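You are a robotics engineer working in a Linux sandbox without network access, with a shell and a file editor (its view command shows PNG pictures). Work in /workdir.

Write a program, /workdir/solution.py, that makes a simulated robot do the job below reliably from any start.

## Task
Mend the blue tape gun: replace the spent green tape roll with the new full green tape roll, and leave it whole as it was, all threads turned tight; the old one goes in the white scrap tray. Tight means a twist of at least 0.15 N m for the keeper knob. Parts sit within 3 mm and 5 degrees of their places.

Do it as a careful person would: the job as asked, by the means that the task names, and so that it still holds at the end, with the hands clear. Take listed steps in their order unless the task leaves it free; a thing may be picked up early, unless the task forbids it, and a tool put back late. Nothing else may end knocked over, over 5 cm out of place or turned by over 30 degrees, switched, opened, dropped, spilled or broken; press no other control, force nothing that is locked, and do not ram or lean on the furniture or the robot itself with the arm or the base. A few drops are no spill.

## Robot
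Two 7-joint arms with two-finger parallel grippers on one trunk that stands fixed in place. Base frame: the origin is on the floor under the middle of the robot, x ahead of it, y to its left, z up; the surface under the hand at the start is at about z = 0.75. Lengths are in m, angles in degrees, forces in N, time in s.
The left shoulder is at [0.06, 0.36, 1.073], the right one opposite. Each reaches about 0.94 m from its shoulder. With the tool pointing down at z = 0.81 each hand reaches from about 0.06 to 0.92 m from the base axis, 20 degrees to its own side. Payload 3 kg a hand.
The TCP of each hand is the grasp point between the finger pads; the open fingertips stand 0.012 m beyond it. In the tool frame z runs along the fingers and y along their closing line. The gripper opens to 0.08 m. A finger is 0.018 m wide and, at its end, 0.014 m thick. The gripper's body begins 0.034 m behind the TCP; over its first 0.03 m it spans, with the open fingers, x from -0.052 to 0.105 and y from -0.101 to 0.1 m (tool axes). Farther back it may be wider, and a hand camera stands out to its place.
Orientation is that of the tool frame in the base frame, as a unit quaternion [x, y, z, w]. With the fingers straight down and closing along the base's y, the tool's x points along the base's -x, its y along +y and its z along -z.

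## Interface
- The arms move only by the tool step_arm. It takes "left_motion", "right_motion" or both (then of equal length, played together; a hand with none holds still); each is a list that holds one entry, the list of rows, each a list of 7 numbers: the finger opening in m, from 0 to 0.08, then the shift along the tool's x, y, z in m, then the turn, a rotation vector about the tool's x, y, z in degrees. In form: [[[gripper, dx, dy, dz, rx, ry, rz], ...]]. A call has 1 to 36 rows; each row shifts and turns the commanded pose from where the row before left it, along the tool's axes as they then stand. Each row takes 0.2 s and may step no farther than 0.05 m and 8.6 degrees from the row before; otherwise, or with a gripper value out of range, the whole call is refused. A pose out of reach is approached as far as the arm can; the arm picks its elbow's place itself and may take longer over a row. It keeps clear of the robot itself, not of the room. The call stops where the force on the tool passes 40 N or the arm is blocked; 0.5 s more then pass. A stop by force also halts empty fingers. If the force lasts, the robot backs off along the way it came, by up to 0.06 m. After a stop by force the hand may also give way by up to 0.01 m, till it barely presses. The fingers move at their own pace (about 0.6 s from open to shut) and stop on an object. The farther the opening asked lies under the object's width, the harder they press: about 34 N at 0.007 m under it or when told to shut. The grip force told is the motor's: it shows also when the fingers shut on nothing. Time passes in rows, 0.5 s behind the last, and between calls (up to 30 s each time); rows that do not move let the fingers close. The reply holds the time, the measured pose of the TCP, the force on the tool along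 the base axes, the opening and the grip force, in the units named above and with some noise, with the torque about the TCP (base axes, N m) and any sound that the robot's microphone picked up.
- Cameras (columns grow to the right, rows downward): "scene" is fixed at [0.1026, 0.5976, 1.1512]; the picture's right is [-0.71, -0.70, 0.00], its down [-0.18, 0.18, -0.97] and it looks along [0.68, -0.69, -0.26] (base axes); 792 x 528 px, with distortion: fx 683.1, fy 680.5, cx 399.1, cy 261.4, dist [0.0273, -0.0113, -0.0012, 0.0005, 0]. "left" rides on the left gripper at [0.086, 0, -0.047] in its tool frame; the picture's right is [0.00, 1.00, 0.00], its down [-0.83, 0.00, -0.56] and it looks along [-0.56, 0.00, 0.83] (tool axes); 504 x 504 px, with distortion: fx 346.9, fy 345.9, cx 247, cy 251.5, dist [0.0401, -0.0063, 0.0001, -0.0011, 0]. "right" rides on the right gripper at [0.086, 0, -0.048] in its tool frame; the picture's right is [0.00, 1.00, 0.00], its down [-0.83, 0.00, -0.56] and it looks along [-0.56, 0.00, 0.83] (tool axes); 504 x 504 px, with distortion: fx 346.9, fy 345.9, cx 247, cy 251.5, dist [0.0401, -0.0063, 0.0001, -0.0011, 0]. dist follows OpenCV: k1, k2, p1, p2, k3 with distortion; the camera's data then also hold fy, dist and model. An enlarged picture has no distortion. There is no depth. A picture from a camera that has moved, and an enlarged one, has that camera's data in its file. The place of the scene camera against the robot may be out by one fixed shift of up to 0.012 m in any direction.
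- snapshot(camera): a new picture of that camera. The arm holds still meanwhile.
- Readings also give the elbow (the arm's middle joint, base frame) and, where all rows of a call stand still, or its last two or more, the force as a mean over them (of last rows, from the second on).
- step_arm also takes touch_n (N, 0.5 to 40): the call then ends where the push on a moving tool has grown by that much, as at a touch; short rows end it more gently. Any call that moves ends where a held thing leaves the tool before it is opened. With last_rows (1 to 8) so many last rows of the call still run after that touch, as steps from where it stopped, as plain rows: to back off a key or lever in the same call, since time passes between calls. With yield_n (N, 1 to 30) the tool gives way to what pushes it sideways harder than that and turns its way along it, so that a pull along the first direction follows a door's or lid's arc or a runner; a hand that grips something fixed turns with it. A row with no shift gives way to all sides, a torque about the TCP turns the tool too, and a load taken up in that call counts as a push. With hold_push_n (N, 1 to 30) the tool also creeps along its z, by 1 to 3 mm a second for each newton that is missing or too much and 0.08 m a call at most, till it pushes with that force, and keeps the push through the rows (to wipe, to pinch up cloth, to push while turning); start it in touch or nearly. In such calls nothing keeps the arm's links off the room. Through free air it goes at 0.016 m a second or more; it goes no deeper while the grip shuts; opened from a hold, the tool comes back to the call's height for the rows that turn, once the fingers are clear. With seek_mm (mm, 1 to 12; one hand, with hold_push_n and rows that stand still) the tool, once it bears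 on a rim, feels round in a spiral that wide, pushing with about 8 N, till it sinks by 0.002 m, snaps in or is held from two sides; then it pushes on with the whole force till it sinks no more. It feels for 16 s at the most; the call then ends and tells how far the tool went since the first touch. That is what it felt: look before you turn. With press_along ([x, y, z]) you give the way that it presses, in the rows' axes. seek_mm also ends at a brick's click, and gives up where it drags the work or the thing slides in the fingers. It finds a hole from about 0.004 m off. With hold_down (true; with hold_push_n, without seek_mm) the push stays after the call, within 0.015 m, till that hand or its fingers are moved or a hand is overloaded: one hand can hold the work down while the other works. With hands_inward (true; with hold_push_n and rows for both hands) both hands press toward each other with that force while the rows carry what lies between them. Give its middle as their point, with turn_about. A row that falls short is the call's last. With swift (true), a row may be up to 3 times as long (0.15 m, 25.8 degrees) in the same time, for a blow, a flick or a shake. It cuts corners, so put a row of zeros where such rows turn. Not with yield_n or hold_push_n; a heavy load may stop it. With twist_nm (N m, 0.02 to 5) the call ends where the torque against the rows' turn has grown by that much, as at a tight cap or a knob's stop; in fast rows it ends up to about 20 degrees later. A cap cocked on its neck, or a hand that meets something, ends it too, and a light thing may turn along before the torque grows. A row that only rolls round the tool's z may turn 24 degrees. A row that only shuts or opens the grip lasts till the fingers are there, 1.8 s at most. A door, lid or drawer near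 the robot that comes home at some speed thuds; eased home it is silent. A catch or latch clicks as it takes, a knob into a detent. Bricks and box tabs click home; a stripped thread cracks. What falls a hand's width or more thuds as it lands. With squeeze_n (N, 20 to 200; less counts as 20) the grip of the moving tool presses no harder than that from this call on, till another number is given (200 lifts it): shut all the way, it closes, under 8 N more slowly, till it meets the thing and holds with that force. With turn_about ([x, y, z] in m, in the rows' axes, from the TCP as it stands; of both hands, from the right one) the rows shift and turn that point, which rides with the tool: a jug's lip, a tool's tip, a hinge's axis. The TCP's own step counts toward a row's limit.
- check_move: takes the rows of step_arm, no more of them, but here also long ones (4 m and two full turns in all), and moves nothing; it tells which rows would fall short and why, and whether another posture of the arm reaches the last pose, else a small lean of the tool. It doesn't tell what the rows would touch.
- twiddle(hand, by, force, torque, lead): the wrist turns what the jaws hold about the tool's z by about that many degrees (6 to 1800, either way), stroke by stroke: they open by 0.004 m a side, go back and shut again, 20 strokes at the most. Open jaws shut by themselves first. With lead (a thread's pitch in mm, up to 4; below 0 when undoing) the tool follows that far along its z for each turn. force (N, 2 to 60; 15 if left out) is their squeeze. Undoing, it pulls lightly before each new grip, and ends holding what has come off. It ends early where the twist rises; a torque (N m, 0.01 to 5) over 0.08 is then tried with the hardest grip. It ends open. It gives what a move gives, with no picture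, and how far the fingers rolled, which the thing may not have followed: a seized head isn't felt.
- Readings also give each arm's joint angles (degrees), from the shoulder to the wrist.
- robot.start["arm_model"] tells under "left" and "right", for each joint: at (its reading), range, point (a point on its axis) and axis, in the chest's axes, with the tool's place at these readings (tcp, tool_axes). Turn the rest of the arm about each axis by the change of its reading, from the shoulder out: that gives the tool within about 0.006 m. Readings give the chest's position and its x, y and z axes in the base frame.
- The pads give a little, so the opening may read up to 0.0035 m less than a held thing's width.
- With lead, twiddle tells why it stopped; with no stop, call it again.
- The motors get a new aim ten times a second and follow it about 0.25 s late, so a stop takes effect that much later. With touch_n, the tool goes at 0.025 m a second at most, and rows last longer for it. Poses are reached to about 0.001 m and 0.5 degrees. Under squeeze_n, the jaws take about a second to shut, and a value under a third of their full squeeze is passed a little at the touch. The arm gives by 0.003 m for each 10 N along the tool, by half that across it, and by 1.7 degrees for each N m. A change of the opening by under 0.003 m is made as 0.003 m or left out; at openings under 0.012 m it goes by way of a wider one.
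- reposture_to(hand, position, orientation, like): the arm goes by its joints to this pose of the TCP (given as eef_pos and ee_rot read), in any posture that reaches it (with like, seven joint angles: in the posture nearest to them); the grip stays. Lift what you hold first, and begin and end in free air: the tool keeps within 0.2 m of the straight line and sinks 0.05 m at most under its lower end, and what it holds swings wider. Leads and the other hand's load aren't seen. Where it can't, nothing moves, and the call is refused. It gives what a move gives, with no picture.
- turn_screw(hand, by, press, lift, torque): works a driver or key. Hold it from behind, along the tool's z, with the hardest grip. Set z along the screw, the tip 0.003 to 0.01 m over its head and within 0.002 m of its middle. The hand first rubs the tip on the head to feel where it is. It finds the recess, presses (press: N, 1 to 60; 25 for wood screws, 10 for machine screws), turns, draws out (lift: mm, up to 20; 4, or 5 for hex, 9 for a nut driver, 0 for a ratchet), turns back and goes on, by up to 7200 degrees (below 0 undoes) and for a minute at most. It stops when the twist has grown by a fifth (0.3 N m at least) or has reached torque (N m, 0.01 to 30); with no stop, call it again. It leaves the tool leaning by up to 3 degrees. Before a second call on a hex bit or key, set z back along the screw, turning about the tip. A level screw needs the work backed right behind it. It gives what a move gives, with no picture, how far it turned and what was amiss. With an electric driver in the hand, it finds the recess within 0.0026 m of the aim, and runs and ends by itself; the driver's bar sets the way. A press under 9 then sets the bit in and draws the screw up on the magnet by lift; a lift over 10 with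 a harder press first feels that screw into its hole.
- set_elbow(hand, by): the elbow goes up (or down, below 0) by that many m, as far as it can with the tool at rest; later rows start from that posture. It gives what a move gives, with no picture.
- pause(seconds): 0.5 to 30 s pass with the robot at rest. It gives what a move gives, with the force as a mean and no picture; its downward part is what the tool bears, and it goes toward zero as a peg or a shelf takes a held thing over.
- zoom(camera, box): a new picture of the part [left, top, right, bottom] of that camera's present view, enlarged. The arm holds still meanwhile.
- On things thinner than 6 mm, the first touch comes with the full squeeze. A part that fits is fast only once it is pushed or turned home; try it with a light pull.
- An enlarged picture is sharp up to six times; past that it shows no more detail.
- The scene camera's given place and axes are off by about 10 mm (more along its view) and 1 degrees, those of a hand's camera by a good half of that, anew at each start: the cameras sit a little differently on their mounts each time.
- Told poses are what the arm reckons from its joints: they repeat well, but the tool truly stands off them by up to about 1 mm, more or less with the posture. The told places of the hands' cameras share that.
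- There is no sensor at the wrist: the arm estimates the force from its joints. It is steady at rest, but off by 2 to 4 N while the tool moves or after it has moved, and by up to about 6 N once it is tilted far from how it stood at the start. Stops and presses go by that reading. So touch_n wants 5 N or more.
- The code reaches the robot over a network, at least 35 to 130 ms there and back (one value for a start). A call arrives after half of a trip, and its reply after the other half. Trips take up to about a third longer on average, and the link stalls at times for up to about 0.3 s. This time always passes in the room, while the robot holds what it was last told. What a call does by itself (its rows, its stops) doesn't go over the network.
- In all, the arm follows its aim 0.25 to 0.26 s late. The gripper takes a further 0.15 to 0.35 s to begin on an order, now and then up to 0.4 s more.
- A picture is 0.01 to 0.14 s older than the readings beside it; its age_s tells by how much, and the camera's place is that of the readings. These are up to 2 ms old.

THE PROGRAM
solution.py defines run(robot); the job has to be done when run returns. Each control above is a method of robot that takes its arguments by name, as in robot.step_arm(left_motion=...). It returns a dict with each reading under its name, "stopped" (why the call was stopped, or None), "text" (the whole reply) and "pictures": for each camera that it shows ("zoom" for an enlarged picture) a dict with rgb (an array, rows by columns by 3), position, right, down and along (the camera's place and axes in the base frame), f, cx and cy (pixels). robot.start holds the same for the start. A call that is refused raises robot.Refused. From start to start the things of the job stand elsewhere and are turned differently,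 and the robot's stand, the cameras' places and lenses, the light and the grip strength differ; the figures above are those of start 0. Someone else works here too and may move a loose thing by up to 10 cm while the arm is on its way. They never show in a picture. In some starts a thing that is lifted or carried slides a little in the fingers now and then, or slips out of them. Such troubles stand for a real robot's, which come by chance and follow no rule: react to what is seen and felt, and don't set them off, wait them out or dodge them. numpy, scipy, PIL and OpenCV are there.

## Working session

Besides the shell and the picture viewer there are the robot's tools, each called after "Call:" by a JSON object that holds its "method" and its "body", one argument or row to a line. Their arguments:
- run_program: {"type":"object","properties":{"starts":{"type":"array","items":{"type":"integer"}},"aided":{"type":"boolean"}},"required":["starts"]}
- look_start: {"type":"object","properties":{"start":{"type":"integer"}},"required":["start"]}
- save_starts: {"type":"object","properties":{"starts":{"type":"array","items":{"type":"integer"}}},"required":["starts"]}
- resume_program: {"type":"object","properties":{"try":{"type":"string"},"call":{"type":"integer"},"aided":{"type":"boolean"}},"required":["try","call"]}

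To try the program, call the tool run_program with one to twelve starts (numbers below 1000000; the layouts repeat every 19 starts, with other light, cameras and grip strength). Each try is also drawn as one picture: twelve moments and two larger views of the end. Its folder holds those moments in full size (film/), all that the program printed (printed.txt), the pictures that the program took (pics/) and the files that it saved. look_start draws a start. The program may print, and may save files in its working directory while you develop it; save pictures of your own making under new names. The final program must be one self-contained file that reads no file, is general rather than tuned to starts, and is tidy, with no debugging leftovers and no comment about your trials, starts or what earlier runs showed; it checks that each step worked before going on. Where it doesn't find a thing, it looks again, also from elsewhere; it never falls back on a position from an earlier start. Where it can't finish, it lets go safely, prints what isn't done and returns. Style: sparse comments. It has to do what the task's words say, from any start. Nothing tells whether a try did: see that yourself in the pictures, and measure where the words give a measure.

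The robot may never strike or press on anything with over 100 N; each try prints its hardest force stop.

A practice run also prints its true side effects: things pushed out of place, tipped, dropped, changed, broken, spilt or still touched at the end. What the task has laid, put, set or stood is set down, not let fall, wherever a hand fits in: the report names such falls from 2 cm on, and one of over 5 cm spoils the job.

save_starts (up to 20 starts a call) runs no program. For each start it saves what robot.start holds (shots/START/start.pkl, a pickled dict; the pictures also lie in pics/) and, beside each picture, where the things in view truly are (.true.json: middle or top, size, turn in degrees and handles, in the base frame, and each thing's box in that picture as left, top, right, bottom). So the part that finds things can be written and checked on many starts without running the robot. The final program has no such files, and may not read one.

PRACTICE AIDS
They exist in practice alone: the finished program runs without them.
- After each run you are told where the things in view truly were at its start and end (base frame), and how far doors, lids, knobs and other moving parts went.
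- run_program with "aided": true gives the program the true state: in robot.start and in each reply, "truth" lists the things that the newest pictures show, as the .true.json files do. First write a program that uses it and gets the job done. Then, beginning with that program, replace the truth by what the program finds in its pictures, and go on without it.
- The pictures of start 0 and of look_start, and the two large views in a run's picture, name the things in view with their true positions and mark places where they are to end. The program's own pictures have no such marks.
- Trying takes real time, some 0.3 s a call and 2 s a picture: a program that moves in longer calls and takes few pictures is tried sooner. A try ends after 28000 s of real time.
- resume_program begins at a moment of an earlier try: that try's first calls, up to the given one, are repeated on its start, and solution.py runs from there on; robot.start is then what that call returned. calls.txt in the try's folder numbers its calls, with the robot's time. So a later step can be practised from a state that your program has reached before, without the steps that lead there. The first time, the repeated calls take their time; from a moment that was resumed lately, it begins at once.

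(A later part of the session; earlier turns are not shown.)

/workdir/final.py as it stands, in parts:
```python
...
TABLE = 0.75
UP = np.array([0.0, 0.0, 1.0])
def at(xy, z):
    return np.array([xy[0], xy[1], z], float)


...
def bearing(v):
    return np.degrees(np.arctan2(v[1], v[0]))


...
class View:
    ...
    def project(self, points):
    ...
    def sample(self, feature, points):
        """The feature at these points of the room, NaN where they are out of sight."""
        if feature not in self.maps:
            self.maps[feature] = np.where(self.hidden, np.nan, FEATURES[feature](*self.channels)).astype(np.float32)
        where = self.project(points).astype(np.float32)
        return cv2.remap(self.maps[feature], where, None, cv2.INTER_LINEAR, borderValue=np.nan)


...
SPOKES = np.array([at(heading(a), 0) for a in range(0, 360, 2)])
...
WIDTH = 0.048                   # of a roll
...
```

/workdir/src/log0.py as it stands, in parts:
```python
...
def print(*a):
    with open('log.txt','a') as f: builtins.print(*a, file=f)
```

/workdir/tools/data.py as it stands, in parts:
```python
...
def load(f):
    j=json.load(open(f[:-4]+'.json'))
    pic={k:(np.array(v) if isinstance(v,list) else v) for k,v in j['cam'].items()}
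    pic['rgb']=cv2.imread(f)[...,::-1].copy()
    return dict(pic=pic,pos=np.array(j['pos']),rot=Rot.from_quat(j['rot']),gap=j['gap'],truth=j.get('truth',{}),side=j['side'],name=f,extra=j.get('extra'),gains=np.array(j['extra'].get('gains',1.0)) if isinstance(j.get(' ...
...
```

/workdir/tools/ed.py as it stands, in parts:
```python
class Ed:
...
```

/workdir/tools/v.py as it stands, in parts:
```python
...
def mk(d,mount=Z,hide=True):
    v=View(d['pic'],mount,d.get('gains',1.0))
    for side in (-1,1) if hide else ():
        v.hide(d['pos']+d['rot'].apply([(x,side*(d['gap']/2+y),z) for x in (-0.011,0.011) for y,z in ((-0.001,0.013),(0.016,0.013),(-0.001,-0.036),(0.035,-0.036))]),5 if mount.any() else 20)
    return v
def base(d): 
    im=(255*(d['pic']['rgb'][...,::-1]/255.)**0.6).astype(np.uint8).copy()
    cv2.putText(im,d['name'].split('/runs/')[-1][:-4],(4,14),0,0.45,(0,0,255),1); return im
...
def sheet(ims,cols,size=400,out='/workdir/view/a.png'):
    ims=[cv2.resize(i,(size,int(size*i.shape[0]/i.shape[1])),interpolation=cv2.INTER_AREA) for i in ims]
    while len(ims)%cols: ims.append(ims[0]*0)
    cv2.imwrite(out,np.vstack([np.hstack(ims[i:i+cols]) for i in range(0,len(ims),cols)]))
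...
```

```bash
cd /workdir && cat src/dev.py exp/a.py tools/v.py tools/lg.sh tools/ed.py tools/mont.py; ls runs | tail -30
```

```text
# ================= development only
import json as _json, builtins as _b, traceback as _tb, sys as _sys
def _log(*a):
    with open('log.txt', 'a') as f: _b.print(*a, file=f)
np.set_printoptions(precision=4, suppress=True, linewidth=200)
def _where():
    return '/'.join(f.name for f in _tb.extract_stack() if f.name in vars(Job) and f.name not in ('use',))
class _Spy:
    def __init__(s, robot):
        s.r, s.start, s.Refused, s.n, s.last, s.truth = robot, robot.start, robot.Refused, 0, dict(robot.start), {}
    def __getattr__(s, name):
        def call(**kw):
            r = getattr(s.r, name)(**kw); s.n += 1
            for t in r.get('truth') or []:
                if 'centre' in t: s.truth[t['name']] = t
            if name == 'snapshot':
                c = kw['camera']; p = r['pictures'][c]; f = f'd{s.n:03d}_{c}'
                cv2.imwrite(f + '.png', p['rgb'][..., ::-1])
                _json.dump({'cam': {k: (v.tolist() if hasattr(v, 'tolist') else v) for k, v in p.items() if k != 'rgb'}, 'side': c, 'pos': list(s.last[c + '_eef_pos']), 'rot': list(s.last[c + '_ee_rot']), 'gap': s.last[c + '_finger_gap'], 'truth': s.truth, 'extra': {'where': _where(), 'mount': getattr(_JOB[0], c).mount.tolist(), 'gains': getattr(_JOB[0], c).gains.tolist()}}, open(f + '.json', 'w'), default=lambda v: v.tolist())
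                _log(f'{s.n:3d} look {c} [{_where()}]', ' '.join(f"{n[0].upper()}{t['centre']}{t.get('tilt')}".replace(', ', ' ').replace('0.', '.') + (f"@{t['yaw']:.0f}" if n[0] in 'kb' else '') for n, t in sorted(s.truth.items()) if n.split()[0] in ('keeper', 'spent', 'full', 'blue', 'white')))
                return r
            s.last.update(r)
            h = kw.get('hand') or ('left' if 'left_motion' in kw else 'right')
            o = {k: v for k, v in kw.items() if 'motion' not in k and k != 'hand'}
            notes = [l[:150] for l in r['text'].split('\n') if not l.startswith(('left_', 'right_', 'chest', 't:')) and 'joints allow' not in l]
            _log(f"{s.n:3d} {h[0]} {name[:4]} t={r['t']}", np.array(r[h + '_eef_pos']), 'F', np.array(r[h + '_contact_force']).round(1), 'Mz', r[h + '_wrist_torque'][2], 'gap', r[h + '_finger_gap'], r[h + '_finger_force'], o or '', notes or '', f'[{_where()}]')
            return r
        return call
_JOB = []
_job_init = Job.__init__
def _init(self, robot): _JOB.append(self); _job_init(self, robot)
Job.__init__ = _init
def _wrap(f, show):
    def g(*a, **k):
        out = f(*a, **k); _log('      ', show(out, a)); return out
    return g
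_circle_init = Circle.__init__
def _ci(self, view, rims, *a, **k):
    _circle_init(self, view, rims, *a, **k); _log('         circle', rims[0].feature, self.centre, 'share %.2f slant %.1f' % (self.share, self.slant))
Circle.__init__ = _ci
match = _wrap(match, lambda o, a: f'  match {a[1][0][0]} {o[0]:.2f} {o[1]} {o[2]}')
calibrate = _wrap(calibrate, lambda o, a: f'calibrate {o}')
free_spot = _wrap(free_spot, lambda o, a: f'free {o} wish {a[1]}')
Job.sits_square = _wrap(Job.sits_square, lambda o, a: f'sits_square {o} {a[1].offset}')
tray_stands = _wrap(tray_stands, lambda o, a: f'tray_stands {o}')
_run = run
def run(robot):
    _run(_Spy(robot))
def run(robot):
    spy = _Spy(robot); job = Job(spy); R = job.right
    _log(robot.start['right_joint angles'], robot.start['left_joint angles'])
    r = spy.twiddle(hand='right', by=1000, force=20, lead=1.25, torque=0.27)
    _log(r['text'])
    spy.snapshot(camera='right')
    cv2.imwrite('scene_after.png', robot.zoom(camera='scene', box=[200, 100, 600, 400])['pictures']['zoom']['rgb'][..., ::-1])
import sys; sys.path.insert(0,'/workdir/tools')
from data import load, files, glob, json, pickle
from data import KNOB as K_,GUN as G_,OLD as O_,NEW as N_,TRAY as T_
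for _f in ('head','vision','things'):
    try: exec(open(f'/workdir/src/{_f}.py').read())
    except FileNotFoundError: pass
Z=np.zeros(6)
def mk(d,mount=Z,hide=True):
    v=View(d['pic'],mount,d.get('gains',1.0))
    for side in (-1,1) if hide else ():
        v.hide(d['pos']+d['rot'].apply([(x,side*(d['gap']/2+y),z) for x in (-0.011,0.011) for y,z in ((-0.001,0.013),(0.016,0.013),(-0.001,-0.036),(0.035,-0.036))]),5 if mount.any() else 20)
    return v
def base(d): 
    im=(255*(d['pic']['rgb'][...,::-1]/255.)**0.6).astype(np.uint8).copy()
    cv2.putText(im,d['name'].split('/runs/')[-1][:-4],(4,14),0,0.45,(0,0,255),1); return im
def draw(im,view,c):
    s=c.sighting
    if len(s.rays):
        e=abs(s.errors(c.centre,c.tilt))
        for p,k in zip(view.project(view.origin+s.rays@view.axes.T),e): cv2.circle(im,(int(p[0]*8),int(p[1]*8)),8,(0,255,255) if k<0.0006 else (0,0,255),-1,16,3)
    h=view.hidden>0; im[h]=(im[h]*0.7+[0,0,50]).astype(np.uint8)
    return im
def sheet(ims,cols,size=400,out='/workdir/view/a.png'):
    ims=[cv2.resize(i,(size,int(size*i.shape[0]/i.shape[1])),interpolation=cv2.INTER_AREA) for i in ims]
    while len(ims)%cols: ims.append(ims[0]*0)
    cv2.imwrite(out,np.vstack([np.hstack(ims[i:i+cols]) for i in range(0,len(ims),cols)]))
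np.set_printoptions(precision=2,suppress=True,linewidth=170)
_M={}
def mount_of(run,rim=None):
    if run in _M and rim is None: return _M[run]
    fs=sorted(glob.glob(run+'/d0??_knob.png'))[:4]; cs=[]
    for f in fs:
        d=load(f); v=mk(d); k=np.array(d['truth'][K_]['centre'])
        sc,xy,_=match(v,[('grey',0.814,band(0,0.042),1),('grey',0.814,band(0.046,0.056),-1)],k,0.03)
        cs.append(Circle(v,[rim or Rim('chroma',0.0437,0.0015)],at(xy,0.814)))
    m,xy,res=calibrate([c.sighting for c in cs],at(cs[0].centre,0.814))
    _M[run]=m,xy-k[:2],res
    return _M[run]
#!/bin/bash
# lg.sh run from to
grep -v match /workdir/runs/$1/log.txt | awk -v a=$2 -v b=$3 '/^ *[0-9]+ /{n=$1} n>=a && n<=b' | sed -E 's/; the commanded pose[^]]*\]/]/; s/Mz [-0-9.]* //; s/stopped in row/row/; s/the force on the tool changed by as much as was asked/touch/; s/\[[a-z_]+\/([a-z_\/]+)\]/[\1]/; s/ +/ /g' | cut -c1-${4:-230}
class Ed:
    def __init__(s, f): s.f='/workdir/src/'+f+'.py'; s.t=open(s.f).read()
    def __enter__(s): return s
    def __exit__(s, e, *a):
        if e is None: open(s.f,'w').write(s.t)
    def sub(s,a,b):
        assert s.t.count(a)==1,(a,s.t.count(a)); s.t=s.t.replace(a,b)
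    def between(s,a,b,new):
        i=s.t.index(a); j=s.t.index(b,i); s.t=s.t[:i]+new+s.t[j:]
import sys, cv2, numpy as np
out, cols, size = sys.argv[1], int(sys.argv[2]), int(sys.argv[3])
ims=[]
for f in sys.argv[4:]:
    im=cv2.imread(f); h,w=im.shape[:2]
    im=cv2.resize(im,(size,int(size*h/w)),interpolation=cv2.INTER_AREA if size<w else cv2.INTER_CUBIC)
    im=(255*(im/255.)**0.6).astype(np.uint8)
    cv2.putText(im,'/'.join(f.split('/')[-3::2]),(4,14),0,0.45,(0,0,255),1)
    ims.append(im)
H=max(i.shape[0] for i in ims)
ims=[np.pad(i,((0,H-i.shape[0]),(0,0),(0,0))) for i in ims]
while len(ims)%cols: ims.append(np.zeros_like(ims[0]))
cv2.imwrite(out,np.vstack([np.hstack(ims[i:i+cols]) for i in range(0,len(ims),cols)]))
007_start9
008_start19
008_start20
008_start22
008_start23
008_start24
008_start25
008_start26
008_start28
008_start32
008_start35
008_start36
008_start37
009_start19
009_start20
009_start25
009_start28
010_start25
010_start28
010_start40
010_start41
012_start28
013_start28
016_start41
016_start42
016_start43
016_start45
016_start46
016_start48
017_start43
```

```bash
cd /workdir && ls runs/016_start41 | head -60; tools/lg.sh 016_start41 60 80 260; python tools/mont.py view/a.png 2 600 runs/016_start41/d071_right.png runs/016_start41/d075_right.png
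```

```text
calls.txt
d003_right.json
d003_right.png
d005_right.json
d005_right.png
d007_right.json
d007_right.png
d009_right.json
d009_right.png
d012_right.json
d012_right.png
d014_right.json
d014_right.png
d016_right.json
d016_right.png
d018_right.json
d018_right.png
d020_right.json
d020_right.png
d022_right.json
d022_right.png
d031_right.json
d031_right.png
d036_right.json
d036_right.png
d041_right.json
d041_right.png
d053_right.json
d053_right.png
d055_right.json
d055_right.png
d058_right.json
d058_right.png
d061_right.json
d061_right.png
d063_right.json
d063_right.png
d071_right.json
d071_right.png
d072_right.json
d072_right.png
d075_right.json
d075_right.png
d081_right.json
d081_right.png
d083_right.json
d083_right.png
d085_right.json
d085_right.png
d087_right.json
d087_right.png
d089_right.json
d089_right.png
d091_right.json
d091_right.png
d094_left.json
d094_left.png
d096_left.json
d096_left.png
d098_left.json
 60 r step t=261.6 [ 0.5994 -0.1489 0.9133] F [-1.2 -1.3 -0.8] gap 0.0199 0.0 [pick]
 61 look right [pick] B[.682 -.085 .792]0@-94 F[.75 .281 .774]0 K[.437 -.192 .76]0@-141 S[.639 -.15 .788]0 W[.622 -.357 .767]0
 circle red [ 0.6376 -0.1507 0.8125] share 0.89 slant 0.0
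 62 r step t=262.8 [ 0.5992 -0.1484 0.8436] F [ 0.2 -0.4 1.5] gap 0.0199 0.0 [pick]
 63 look right [pick] B[.682 -.085 .792]0@-95 F[.75 .281 .774]0 K[.437 -.192 .76]0@-141 S[.638 -.15 .787]0 W[.622 -.357 .767]0
 circle red [ 0.638 -0.1505 0.8119] share 0.62 slant 0.0
 64 r step t=263.8 [ 0.5991 -0.149 0.8435] F [ 0.1 -0.6 1.1] gap 0.0199 0.0 [pick]
 65 r step t=265.9 [ 0.5997 -0.1488 0.8036] F [0.4 0.2 2.4] gap 0.0199 0.1 {'touch_n': 6} [pick]
 66 r step t=267.5 [ 0.5997 -0.1485 0.8039] F [0.3 1.3 2.6] gap 0.0039 31.8 [pick]
 67 r step t=269.4 [ 0.5995 -0.1487 0.8835] F [-0.4 -0.4 -0.4] gap 0.0039 32.0 [pick]
 68 r step t=270.7 [ 0.5924 -0.2204 0.8837] F [ 0.3 -0.3 -0.4] gap 0.0 25.2 ['row 4 (right hand): the held thing left the tool] [carry]
 69 r step t=272.2 [ 0.5921 -0.2206 0.8835] F [ 0.1 -0.3 -0.2] gap 0.0199 0.1 [carry/still_holds/let_go]
 70 r step t=275.6 [ 0.5486 -0.3562 1.0004] F [-1.2 0.5 -0.4] gap 0.0199 0.1 [search]
 71 look right [search] B[.682 -.085 .792]0@-94 F[.75 .281 .774]0 K[.437 -.192 .76]0@-141 S[.623 -.172 .8]37 W[.622 -.357 .767]0
 72 look right [scrap_spent_roll] B[.682 -.085 .792]0@-94 F[.75 .281 .774]0 K[.437 -.192 .76]0@-141 S[.623 -.172 .8]37 W[.622 -.357 .767]0
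 73 r step t=279.2 [ 0.6378 -0.1504 0.8851] F [-1.1 -2. 0.5] gap 0.048 0.0 [sight/sight_hub]
 74 r step t=279.9 [ 0.6381 -0.1507 0.8752] F [-0.3 -1.2 0. ] gap 0.048 0.1 [sight/sight_hub]
 75 look right [sight/sight_hub] B[.682 -.085 .792]0@-95 F[.75 .281 .774]0 K[.437 -.192 .76]0@-141 S[.623 -.172 .8]37 W[.622 -.357 .767]0
 76 l step t=281.6 [0.6974 0.0291 0.7895] F [ 2.3 -1.2 -2.7] gap 0.08 0.1 [sight/sight_hub/release_gun]
 77 l step t=283.3 [0.6969 0.0287 0.8857] F [ 2.6 1.7 -2.8] gap 0.08 0.2 [sight/sight_hub/release_gun]
 78 l step t=287.0 [0.4788 0.3793 1.0514] F [ 2.7 -1.5 -2. ] gap 0.08 0.1 [sight/sight_hub/release_gun]
 79 r step t=287.8 [ 0.6376 -0.1503 0.8853] F [-0.5 -0.9 -0.5] gap 0.048 0.0 [sight/sight_hub/locate_gun/search]
 80 r step t=291.1 [ 0.599 -0.1214 1.0003] F [-0.8 0.1 -0.1] gap 0.048 0.0 [sight/sight_hub/locate_gun/search]
```

View /workdir/view/a.png

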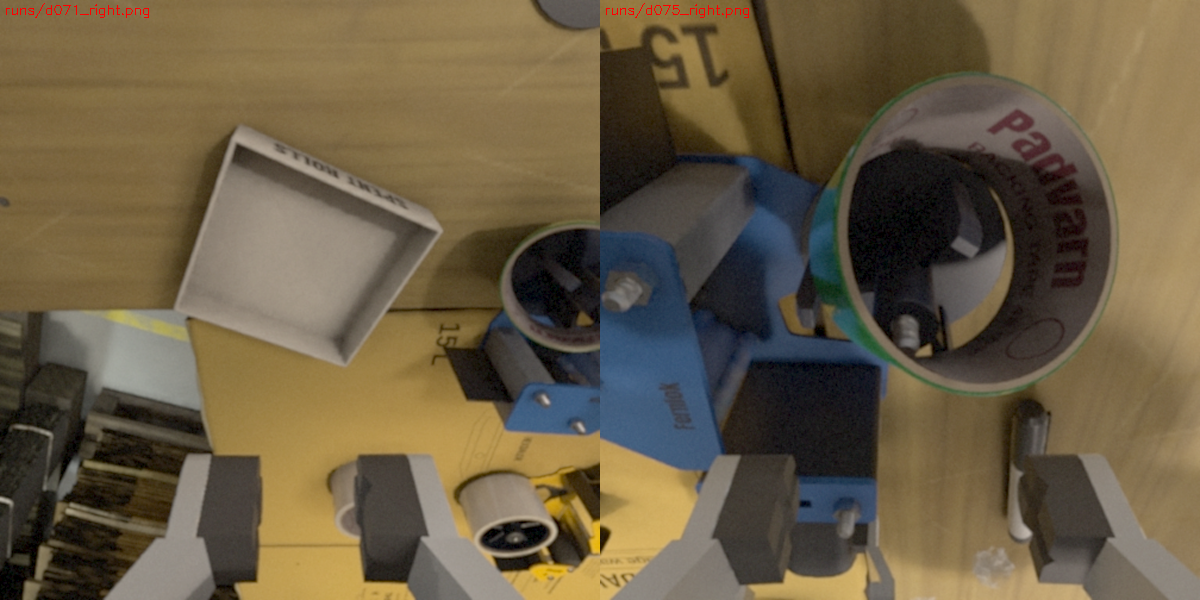

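```bash
cd /workdir && cat tools/data.py; python - <<'E'
import json
d=json.load(open('runs/016_start41/d075_right.json'))
print(d['truth']['spent green tape roll'] if 'spent green tape roll' in d['truth'] else d['truth'].keys()); print(list(d['truth'].keys())); print(d['extra'])
E
ls runs/016_start41/*.png | tail -14; tools/lg.sh 016_start48 100 270 150 | grep -v circle | awk '{print $1,$2,$3,$NF}' | awk '{printf "%s; ", $1" "$NF}' | cut -c1-5000
```

```text
import glob, json, cv2, numpy as np, pickle
from scipy.spatial.transform import Rotation as Rot
KNOB, GUN, OLD, NEW, TRAY = 'keeper knob','blue tape gun','spent green tape roll','full green tape roll','white scrap tray'
def load(f):
    j=json.load(open(f[:-4]+'.json'))
    pic={k:(np.array(v) if isinstance(v,list) else v) for k,v in j['cam'].items()}
    pic['rgb']=cv2.imread(f)[...,::-1].copy()
    return dict(pic=pic,pos=np.array(j['pos']),rot=Rot.from_quat(j['rot']),gap=j['gap'],truth=j.get('truth',{}),side=j['side'],name=f,extra=j.get('extra'),gains=np.array(j['extra'].get('gains',1.0)) if isinstance(j.get('extra'),dict) else 1.0)
def files(pat): return sorted(glob.glob('/workdir/runs/'+pat+'.png'))
{'name': 'spent green tape roll', 'centre': [0.623, -0.172, 0.8], 'size': [0.083, 0.083, 0.048], 'yaw': -97.0, 'tilt': 37, 'foot_top_z': [0.748, 0.852]}
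['blue tape gun', 'full green tape roll', 'keeper knob', 'spent green tape roll', 'empty tape core', 'ball of used tape', 'white scrap tray', 'tape', 'marker pen', 'tape gun brake nut', 'nearly used up tape roll', 'tape gun', 'tape gun hub', 'spare tape roll', 'tape gun guide', 'tape gun roller', 'tape gun wiper']
{'where': 'scrap_spent_roll/sight/sight_hub', 'mount': [-0.002148382524177908, 0.000537554686889697, 0.007884050775750499, -0.004796673613190705, -0.005653841521369074, 0.007932884612568995], 'gains': [0.8691011235955056, 1.0, 1.12]}
runs/016_start41/d071_right.png
runs/016_start41/d072_right.png
runs/016_start41/d075_right.png
runs/016_start41/d081_right.png
runs/016_start41/d083_right.png
runs/016_start41/d085_right.png
runs/016_start41/d087_right.png
runs/016_start41/d089_right.png
runs/016_start41/d091_right.png
runs/016_start41/d094_left.png
runs/016_start41/d096_left.png
runs/016_start41/d098_left.png
runs/016_start41/d100_left.png
runs/016_start41/film.png
100 .767]0; sits_square -0.0059]; 101 [carry]; 102 [set_down]; 103 [set_down]; 104 [set_down/let_go]; 105 [set_down/let_go]; 106 [search]; 107 .767]0; 108 .767]0; 109 [sight/sight_hub]; 110 [sight/sight_hub]; 111 .767]0; 112 [sight/sight_hub/locate_gun/search]; 113 [sight/sight_hub/locate_gun/search]; 114 -.293; 115 [locate/search]; 116 .767]0; 117 [pick]; 118 .767]0; 119 [pick]; 120 .767]0; 121 [pick]; 122 [pick]; 123 [pick]; 124 [pick]; 125 [carry]; 126 .767]0; tray_stands True; 127 .767]0; sits_square -0.0061]; 128 [carry]; 129 [set_down]; 130 [set_down]; 131 [set_down/let_go]; 132 [set_down/let_go]; 133 [search]; 134 .767]0; 135 .767]0; 136 [sight/sight_hub]; 137 [sight/sight_hub]; 138 .767]0; 139 [sight/sight_hub/locate_gun/search]; 140 [sight/sight_hub/locate_gun/search]; 141 -.293; 142 [locate/search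]; 143 .767]0; 144 [pick]; 145 .767]0; 146 [pick]; 147 .767]0; 148 [pick]; 149 [pick]; 150 [pick]; 151 [pick]; 152 [carry]; 153 .767]0; tray_stands True; 154 .767]0; sits_square ]; 155 [carry]; 156 [set_down]; 157 [set_down]; 158 [set_down/let_go]; 159 [set_down/let_go]; 160 [search]; 161 .767]0; 162 .767]0; 163 [locate/search]; 164 [locate/search]; 165 .767]0; 166 [pick]; 167 .767]0; 168 [pick]; 169 .767]0; 170 [pick]; 171 [pick]; 172 [pick]; 173 [pick]; 174 [put_aside/carry]; 175 [put_aside/set_down]; 176 [put_aside/set_down]; 177 [put_aside/set_down/let_go]; 178 [put_aside/set_down/let_go]; 179 [sight_hub]; 180 [sight_hub]; 181 [sight_hub]; 182 .767]0; 183 [pick]; 184 [pick]; 185 .767]0; 186 [pick]; 187 .767]0; 188 [pick]; 189 [pick]; 190 [pick]; 191 [pick]; 192 [slide_on_hub/carry]; 193 .767]0; sits_square -0.0094]; 194 [slide_on_hub/carry]; 195 .767]0; 196 [slide_on_hub]; 197 [slide_on_hub]; 198 [slide_on_hub/let_go]; 199 [slide_on_hub/let_go]; 200 [seat_roll/sight/sight_hub]; 201 [seat_roll/sight/sight_hub]; 202 .767]0; 203 [steady_gun/locate_gun/search]; 204 [steady_gun/locate_gun/search]; 205 .76; 206 [steady_gun]; 207 [steady_gun]; 208 [steady_gun]; 209 [steady_gun]; 210 [steady_gun]; 211 [steady_gun]; 212 [sight/sight_hub]; 213 [sight/sight_hub]; 214 .767]0; 215 [pick_knob/pick]; 216 [pick_knob/pick]; 217 [pick_knob/pick]; 218 .767]0; 219 [pick_knob/pick]; 220 .767]0; 221 [pick_knob/pick]; 222 [pick_knob/pick]; 223 [pick_knob/pick]; 224 [pick_knob/pick]; 225 [set_on_stud/carry]; 226 .767]0; sits_square ]; 227 [set_on_stud/carry]; 228 [set_on_stud]; 229 [set_on_stud]; 230 rolled:; 231 [tighten/grip_knob/sight/sight_hub]; 232 -.293; 233 [tighten/grip_knob]; 234 [tighten/grip_knob]; 235 rolled:; 236 [tighten/grip_knob/sight/sight_hub]; 237 .; 238 [tighten/grip_knob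]; 239 [tighten/grip_knob]; 240 [tighten/snug]; 241 [tighten/snug]; 242 [tighten/snug]; 243 [tighten/snug]; 244 [tighten/snug]; 245 [tighten/snug]; 246 [tighten/snug]; 247 [tighten/snug]; 248 [tighten/snug]; 249 [tighten/snug]; 250 a; 251 [tighten/snug]; 252 [tighten/snug]; 253 [tighten/snug]; 254 a; 255 [tighten/snug]; 256 [tighten/snug]; 257 [tighten/sight/sight_hub]; 258 .767]0; 259 [withdraw]; 260 [withdraw]; 261 [release_gun]; 262 [release_gun]; 263 [release_gun]; 264 [withdraw]; 
```

```bash
cd /workdir && tools/lg.sh 016_start48 66 162 170 | grep -v -E "\[pick\]" | grep -v "circle red .* share 0.[6-9]" | cut -c1-170; ls runs/016_start48/*.png | sed -n 18,50p | xargs -n1 basename | tr '\n' ' '
```

```text
 68 r step t=271.1 [ 0.5457 -0.266 0.8834] F [ 1.4 2.4 -2.3] gap 0.0041 27.0 [carry]
 69 look right [scrap_spent_roll] B[.703 -.048 .792]0@-90 F[.799 .297 .774]0 K[.461 -.158 .76]0@-149 S[.585 -.264 .866]0 W[.586 -.293 .767]0
 tray_stands True
 70 look right [sits_square] B[.703 -.048 .792]0@-90 F[.799 .297 .774]0 K[.461 -.158 .76]0@-149 S[.585 -.264 .866]0 W[.586 -.293 .767]0
 circle red [ 0.5856 -0.2644 0.8906] share 0.39 slant 0.0
 circle red [ 0.5855 -0.2659 0.8899] share 0.38 slant 3.1
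 circle red [ 0.5852 -0.261 0.8897] share 0.27 slant 5.8
 sits_square True [-0.0001 -0.0399 -0.0073]
 71 r step t=272.2 [ 0.5547 -0.2946 0.8841] F [ 0.5 2.1 -2.4] gap 0.0041 27.1 [carry]
 72 r step t=274.0 [ 0.5546 -0.2952 0.8233] F [ 0.7 1.8 -0.3] gap 0.0041 26.5 [set_down]
 73 r step t=276.1 [ 0.555 -0.2952 0.795 ] F [-1. 0.8 -0.3] gap 0.0041 26.7 {'touch_n': 5} ["row 6 (right hand): touch] [set_down]
 74 r step t=277.6 [ 0.555 -0.2952 0.795 ] F [-0.8 1.1 -1.2] gap 0.02 0.0 [set_down/let_go]
 75 r step t=279.4 [ 0.5545 -0.2946 0.8849] F [-0.3 1.4 -2.7] gap 0.02 0.0 [set_down/let_go]
 76 r step t=283.0 [ 0.5171 -0.2935 0.9999] F [ 0.8 -0.6 -2.8] gap 0.02 0.1 [search]
 77 look right [search] B[.703 -.048 .792]0@-90 F[.799 .297 .774]0 K[.461 -.158 .76]0@-149 S[.594 -.294 .778]0 W[.586 -.293 .767]0
 78 look right [scrap_spent_roll] B[.703 -.048 .792]0@-90 F[.799 .297 .774]0 K[.461 -.158 .76]0@-149 S[.594 -.294 .778]0 W[.586 -.293 .767]0
 circle red [ 0.6053 -0.2925 0.7798] share 0.23 slant 0.0
 79 r step t=286.7 [ 0.6655 -0.1159 0.8834] F [ 0.4 1.8 -2.3] gap 0.0481 0.1 [sight/sight_hub]
 80 r step t=287.4 [ 0.6656 -0.1158 0.8736] F [ 1. 2.3 -1.4] gap 0.0481 0.0 [sight/sight_hub]
 81 look right [sight/sight_hub] B[.703 -.047 .792]0@-90 F[.799 .297 .774]0 K[.461 -.158 .76]0@-149 S[.594 -.294 .778]0 W[.586 -.293 .767]0
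 82 l step t=289.1 [0.709 0.0674 0.7891] F [-1.3 1.3 -0.2] gap 0.0799 0.2 [sight/sight_hub/release_gun]
 83 l step t=290.9 [0.7085 0.0675 0.8851] F [-0.8 0.8 0.5] gap 0.0799 0.0 [sight/sight_hub/release_gun]
 84 l step t=294.4 [0.4788 0.3795 1.0503] F [-1.6 0.2 1.5] gap 0.0799 0.1 [sight/sight_hub/release_gun]
 85 r step t=295.2 [ 0.6651 -0.1157 0.8838] F [ 0.5 1.3 -4.4] gap 0.0481 0.1 [sight/sight_hub/locate_gun/search]
 86 r step t=298.5 [ 0.625 -0.0846 0.9992] F [ 0.8 -0.7 -4. ] gap 0.0481 0.1 [sight/sight_hub/locate_gun/search]
 87 look right [sight/sight_hub/locate_gun/search] B[.703 -.047 .792]0@-90 F[.799 .297 .774]0 K[.461 -.158 .76]0@-149 S[.594 -.294 .778]0 W[.586 -.293 .767]0
 88 r step t=301.4 [ 0.5248 -0.2935 0.9996] F [ 0.7 2.5 -1.9] gap 0.0481 0.1 [locate/search]
 89 look right [locate/search] B[.703 -.047 .792]0@-90 F[.799 .297 .774]0 K[.461 -.158 .76]0@-149 S[.594 -.294 .778]0 W[.586 -.293 .767]0
 circle red [ 0.5946 -0.294 0.8017] share 0.50 slant 0.0
 98 r step t=313.8 [ 0.5439 -0.2657 0.8838] F [ 2.5 1.6 -1.8] gap 0.0041 27.3 [carry]
 99 look right [scrap_spent_roll] B[.703 -.047 .792]0@-90 F[.799 .297 .774]0 K[.461 -.158 .76]0@-149 S[.583 -.264 .865]1 W[.586 -.293 .767]0
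 tray_stands True
100 look right [sits_square] B[.703 -.047 .792]0@-90 F[.799 .297 .774]0 K[.461 -.158 .76]0@-149 S[.583 -.264 .866]1 W[.586 -.293 .767]0
 circle red [ 0.5835 -0.2635 0.8895] share 0.40 slant 0.8
 circle red [ 0.5834 -0.2656 0.8885] share 0.32 slant 3.5
 circle red [ 0.5833 -0.2599 0.8886] share 0.23 slant 7.3
 sits_square True [-0.0008 -0.0396 -0.0059]
101 r step t=315.1 [ 0.5534 -0.2951 0.8845] F [ 0.9 2.6 -2.4] gap 0.0041 27.1 [carry]
102 r step t=316.9 [ 0.5534 -0.2956 0.8253] F [-0.1 -0.2 -3. ] gap 0.0041 27.4 [set_down]
103 r step t=319.0 [ 0.5531 -0.2961 0.7965] F [ 1.5 1. -1.4] gap 0.0041 26.3 {'touch_n': 5} ["row 6 (right hand): touch] [set_down]
104 r step t=320.5 [ 0.5533 -0.296 0.7965] F [ 1.6 1. -1.2] gap 0.02 0.0 [set_down/let_go]
105 r step t=322.3 [ 0.5527 -0.2958 0.8851] F [ 0.1 1.8 -4.2] gap 0.02 0.0 [set_down/let_go]
106 r step t=325.9 [ 0.5137 -0.2941 0.9992] F [ 0.2 0.9 -3.2] gap 0.02 0.0 [search]
107 look right [search] B[.703 -.047 .792]0@-90 F[.799 .297 .774]0 K[.461 -.158 .76]0@-149 S[.592 -.294 .778]0 W[.586 -.293 .767]0
108 look right [scrap_spent_roll] B[.703 -.047 .792]0@-90 F[.799 .297 .774]0 K[.461 -.158 .76]0@-149 S[.592 -.294 .778]0 W[.586 -.293 .767]0
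 circle red [ 0.6036 -0.2933 0.7793] share 0.22 slant 0.0
109 r step t=329.7 [ 0.6667 -0.117 0.8845] F [ 0. 0.8 -1.4] gap 0.0481 0.1 [sight/sight_hub]
110 r step t=330.4 [ 0.6666 -0.117 0.8745] F [ 1.1 0.4 -0.5] gap 0.0481 0.0 [sight/sight_hub]
111 look right [sight/sight_hub] B[.703 -.047 .792]0@-90 F[.799 .297 .774]0 K[.461 -.158 .76]0@-149 S[.592 -.294 .778]0 W[.586 -.293 .767]0
112 r step t=331.3 [ 0.6667 -0.1171 0.8842] F [ 0.7 -0.7 -2.8] gap 0.0481 0.1 [sight/sight_hub/locate_gun/search]
113 r step t=334.7 [ 0.6262 -0.0863 0.9998] F [ 0.3 0.1 -2.7] gap 0.0481 0.0 [sight/sight_hub/locate_gun/search]
114 look right [sight/sight_hub/locate_gun/search] B[.703 -.047 .792]0@-90 F[.799 .297 .774]0 K[.461 -.158 .76]0@-149 S[.592 -.294 .778]0 W[.586 -.293 .767]0
115 r step t=337.6 [ 0.5224 -0.2945 0.9995] F [ 1.7 1.5 -2.9] gap 0.0481 0.1 [locate/search]
116 look right [locate/search] B[.703 -.047 .792]0@-90 F[.799 .297 .774]0 K[.461 -.158 .76]0@-149 S[.592 -.294 .778]0 W[.586 -.293 .767]0
 circle red [ 0.5929 -0.2947 0.8019] share 0.51 slant 0.0
125 r step t=350.2 [ 0.542 -0.265 0.8838] F [ 1.2 -0.7 -3.1] gap 0.0041 27.5 [carry]
126 look right [scrap_spent_roll] B[.703 -.047 .792]0@-90 F[.799 .297 .774]0 K[.461 -.158 .76]0@-149 S[.581 -.263 .866]0 W[.586 -.293 .767]0
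 tray_stands True
127 look right [sits_square] B[.703 -.047 .792]0@-90 F[.799 .297 .774]0 K[.461 -.158 .76]0@-149 S[.581 -.263 .866]0 W[.586 -.293 .767]0
 circle red [ 0.5819 -0.2633 0.8899] share 0.40 slant 0.3
 circle red [ 0.5818 -0.265 0.8891] share 0.33 slant 3.3
 circle red [ 0.5817 -0.2601 0.8888] share 0.25 slant 5.5
 sits_square True [-0.0002 -0.0399 -0.0061]
128 r step t=351.4 [ 0.5509 -0.2943 0.8837] F [ 1.5 1.4 -2.7] gap 0.0041 27.0 [carry]
129 r step t=353.2 [ 0.551 -0.2949 0.8249] F [-1.2 0.2 -0.8] gap 0.0041 26.5 [set_down]
130 r step t=355.3 [ 0.5518 -0.2952 0.7953] F [ 0.2 -0.6 -0.5] gap 0.0041 27.0 {'touch_n': 5} ["row 6 (right hand): touch] [set_down]
131 r step t=356.8 [ 0.5512 -0.2945 0.7952] F [ 0.6 -0.4 -1.6] gap 0.02 0.1 [set_down/let_go]
132 r step t=358.6 [ 0.5508 -0.2947 0.8855] F [-0.7 2.2 -2.7] gap 0.02 0.0 [set_down/let_go]
133 r step t=362.0 [ 0.5121 -0.2929 1.0003] F [-0.1 2. -3.6] gap 0.02 0.0 [search]
134 look right [search] B[.703 -.047 .792]0@-90 F[.799 .297 .774]0 K[.461 -.158 .76]0@-149 S[.59 -.293 .778]0 W[.586 -.293 .767]0
135 look right [scrap_spent_roll] B[.703 -.047 .792]0@-90 F[.799 .297 .774]0 K[.461 -.158 .76]0@-149 S[.59 -.293 .778]0 W[.586 -.293 .767]0
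 circle red [ 0.6024 -0.2911 0.778 ] share 0.20 slant 0.0
136 r step t=365.7 [ 0.6682 -0.1168 0.8845] F [-2.2 0.7 -1.2] gap 0.0481 0.0 [sight/sight_hub]
137 r step t=366.5 [ 0.6681 -0.1162 0.8745] F [-1.6 1.6 -2. ] gap 0.0481 0.0 [sight/sight_hub]
138 look right [sight/sight_hub] B[.703 -.047 .792]0@-90 F[.799 .297 .774]0 K[.461 -.158 .76]0@-149 S[.59 -.293 .778]0 W[.586 -.293 .767]0
139 r step t=367.4 [ 0.6682 -0.1172 0.8846] F [-0.9 1.1 -5.2] gap 0.0481 0.1 [sight/sight_hub/locate_gun/search]
140 r step t=370.7 [ 0.6278 -0.0859 0.9996] F [ 0.8 -0.5 -2.6] gap 0.0481 0.0 [sight/sight_hub/locate_gun/search]
141 look right [sight/sight_hub/locate_gun/search] B[.703 -.047 .792]0@-90 F[.799 .297 .774]0 K[.461 -.158 .76]0@-149 S[.59 -.293 .778]0 W[.586 -.293 .767]0
142 r step t=373.7 [ 0.5213 -0.2934 0.9998] F [ 0.1 1.8 -3.6] gap 0.0481 0.0 [locate/search]
143 look right [locate/search] B[.703 -.047 .792]0@-90 F[.799 .297 .774]0 K[.461 -.158 .76]0@-149 S[.59 -.293 .778]0 W[.586 -.293 .767]0
 circle red [ 0.5907 -0.2932 0.8023] share 0.48 slant 0.0
 circle red [ 0.5904 -0.2818 0.7906] share 0.35 slant 9.5
 circle red [ 0.5951 -0.2829 0.7989] share 0.23 slant 8.4
 circle red [ 0.5936 -0.2738 0.7907] share 0.24 slant 6.4
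 circle red [ 0.5902 -0.2784 0.7914] share 0.24 slant 11.6
 circle red [ 0.5867 -0.2909 0.8014] share 0.40 slant 6.5
 circle red [ 0.59 -0.2871 0.7999] share 0.34 slant 9.9
152 r step t=386.9 [ 0.5415 -0.2649 0.8844] F [-0.2 -2.3 -4.8] gap 0.0041 27.1 [carry]
153 look right [scrap_spent_roll] B[.703 -.047 .792]0@-90 F[.799 .297 .774]0 K[.461 -.158 .76]0@-149 S[.581 -.263 .866]0 W[.586 -.293 .767]0
 tray_stands True
154 look right [sits_square] B[.703 -.047 .792]0@-90 F[.799 .297 .774]0 K[.461 -.158 .76]0@-149 S[.581 -.264 .866]0 W[.586 -.293 .767]0
 circle red [ 0.5813 -0.2635 0.8904] share 0.40 slant 0.5
 circle red [ 0.5812 -0.2653 0.8895] share 0.32 slant 3.4
 circle red [ 0.5811 -0.2607 0.8895] share 0.26 slant 5.1
 sits_square True [-0.0002 -0.0398 -0.006 ]
155 r step t=388.1 [ 0.5502 -0.2949 0.8846] F [ 0.5 1.4 -2.2] gap 0.0041 27.2 [carry]
156 r step t=389.9 [ 0.5499 -0.2946 0.8257] F [-0.8 2.9 -3.3] gap 0.0041 27.1 [set_down]
157 r step t=392.0 [ 0.5509 -0.2947 0.7958] F [-0.7 1.6 -0.3] gap 0.0041 27.3 {'touch_n': 5} ["row 6 (right hand): touch] [set_down]
158 r step t=393.6 [ 0.5504 -0.2948 0.7958] F [ 0.3 1.8 -1.3] gap 0.02 0.0 [set_down/let_go]
159 r step t=395.3 [ 0.5498 -0.2942 0.8849] F [ 0.6 -0.2 -4. ] gap 0.02 0.0 [set_down/let_go]
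160 r step t=398.7 [ 0.5127 -0.2936 1.0008] F [ 1.6 0.6 -4. ] gap 0.02 0.0 [search]
161 look right [search] B[.703 -.047 .792]0@-90 F[.799 .297 .774]0 K[.461 -.158 .76]0@-149 S[.589 -.294 .778]0 W[.586 -.293 .767]0
162 look right [scrap_spent_roll] B[.703 -.047 .792]0@-90 F[.799 .297 .774]0 K[.461 -.158 .76]0@-149 S[.589 -.294 .778]0 W[.586 -.293 .767]0
 circle red [ 0.5895 -0.295 0.8041] share 0.41 slant 0.0
d063_right.png d069_right.png d070_right.png d077_right.png d078_right.png d081_right.png d087_right.png d089_right.png d091_right.png d093_right.png d099_right.png d100_right.png d107_right.png d108_right.png d111_right.png d114_right.png d116_right.png d118_right.png d120_right.png d126_right.png d127_right.png d134_right.png d135_right.png d138_right.png d141_right.png d143_right.png d145_right.png d147_right.png d153_right.png d154_right.png d161_right.png d162_right.png d165_left.png 
```

```bash
cd /workdir && python tools/mont.py view/a.png 3 500 runs/016_start48/d078_right.png runs/016_start48/d089_right.png runs/016_start41/d081_right.png
```

```text
(no output)
```

View /workdir/view/a.png

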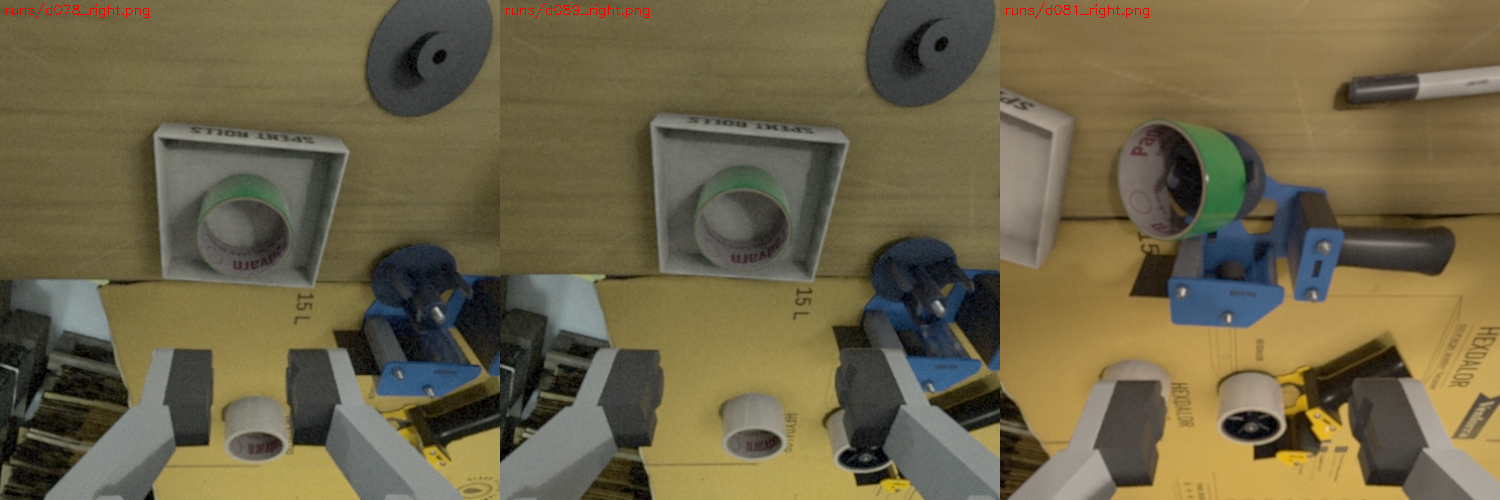

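```bash
cd /workdir && cat > /tmp/e1.py <<'E'
import sys; sys.path.insert(0,'/workdir/tools')
from ed import Ed
with Ed('vision') as e:
    e.t += '''

# ---------------------------------------------------------------- rolls in any pose

def tilt_to(axis):
    """The shortest turn from upright to this axis, or to each of several."""
    turn = np.cross(UP, axis)
    return Rot.from_rotvec(turn / np.sinc(np.arccos(np.clip(axis[..., 2:], -1, 1)) / np.pi))


def fit_skin(views, points, normals, near):
    """The centre and axis that lay a skin best over the green in all views, and how much of it is green then."""
    random = np.random.default_rng(0)
    centres = at(near, TABLE + 0.055) + random.uniform(-1, 1, (2500, 3)) * (0.05, 0.05, 0.035)
    axes = random.normal(size=centres.shape)
    for spread in np.geomspace(0.01, 0.0007, 12):
        axes *= np.copysign(1, axes[:, 2:]) / np.linalg.norm(axes, axis=1, keepdims=True)
        turns = tilt_to(axes).as_matrix().transpose(0, 2, 1)
        skin, facing = centres[:, None] + points @ turns, normals @ turns
        green = area = 0
        for view in views:
            ray = view.origin - skin
            shown = np.sum(facing * ray, -1).clip(0) / np.sum(ray * ray, -1) ** 1.5
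            value = view.sample("green", skin)
            green, area = green + np.nansum(shown * value, 1), area + np.sum(shown * np.isfinite(value), 1)
        sunk = (TABLE - 0.004 - skin[..., 2].min(1)).clip(0)
        order = np.argsort(0.25 * area - green + 20 * sunk * area)
        best = centres[order[0]], axes[order[0]], green[order[0]] / max(area[order[0]], 1e-9)
        parents = np.repeat(order[:30], 15)
        steps = random.normal(size=(len(parents), 6)) * spread * (np.arange(len(parents)) % 15 > 0)[:, None]
        centres, axes = centres[parents] + steps[:, :3], axes[parents] + steps[:, 3:] / 0.035
    return best
'''
E
python /tmp/e1.py; cat > tools/ev_skin.py <<'E'
exec(open('/workdir/tools/v.py').read())
import time
def skin(radius,face):
    out=SPOKES[::6]
    pts=[radius*out+z*UP for z in (np.arange(6)-2.5)*WIDTH/6]; nrm=[out*radius*WIDTH/6]*6
    for s in (-1,1):
        for r in face: pts.append(r*out+s*WIDTH/2*UP); nrm.append(np.tile(s*UP*r*(radius-0.04)/len(face),(len(out),1)))
    return np.concatenate(pts),np.concatenate(nrm)
def show(d,v,c,a,R):
    im=base(d)
    for s in (-1,1):
        cv2.polylines(im,[v.project(c+tilt_to(a).apply(R*SPOKES+s*WIDTH/2*UP)).astype(np.int32)],True,(0,255,255) if s>0 else (0,0,255),1)
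    return im
if __name__=='__main__':
  ims=[]
  for run,ns in (('016_start41',(75,81,83)),('016_start41',(81,83,85,87)),('016_start41',(81,)),('016_start48',(78,87,81))):
    ds=[load(f'/workdir/runs/{run}/d{n:03d}_right.png') for n in ns]
    vs=[mk(d,np.array(d['extra']['mount'])) for d in ds]
    t=ds[0]['truth'][O_]; t0=time.time()
    c,a,s=fit_skin(vs,*skin(0.0413,(0.0407,)),np.array(t['centre'][:2])+(0.02,-0.02))
    print(run,ns,(c-t['centre'])*1e3,np.degrees(np.arccos(a[2])),t['tilt'],bearing(a),s,time.time()-t0)
    ims+=[show(d,v,c,a,0.0413) for d,v in zip(ds,vs)]
  sheet(ims,4,400)
E
python tools/ev_skin.py
```

```text
016_start41 (75, 81, 83) [-1.44 -0.46  1.31] 38.12031550901904 37 -121.47538833874488 0.7014286564041785 0.5307228565216064
016_start41 (81, 83, 85, 87) [ 0.27  0.98 -0.62] 42.515198404547526 37 -118.27294700634415 0.7961585832878154 0.685858964920044
016_start41 (81,) [ 0.7   1.47 -0.45] 43.47431375135988 37 -117.61558913002037 0.8715593157385069 0.2019803524017334
016_start48 (78, 87, 81) [1.36 0.53 0.01] 2.4521775079312973 0 -26.6993260838713 0.7907916325256381 0.5359373092651367
```

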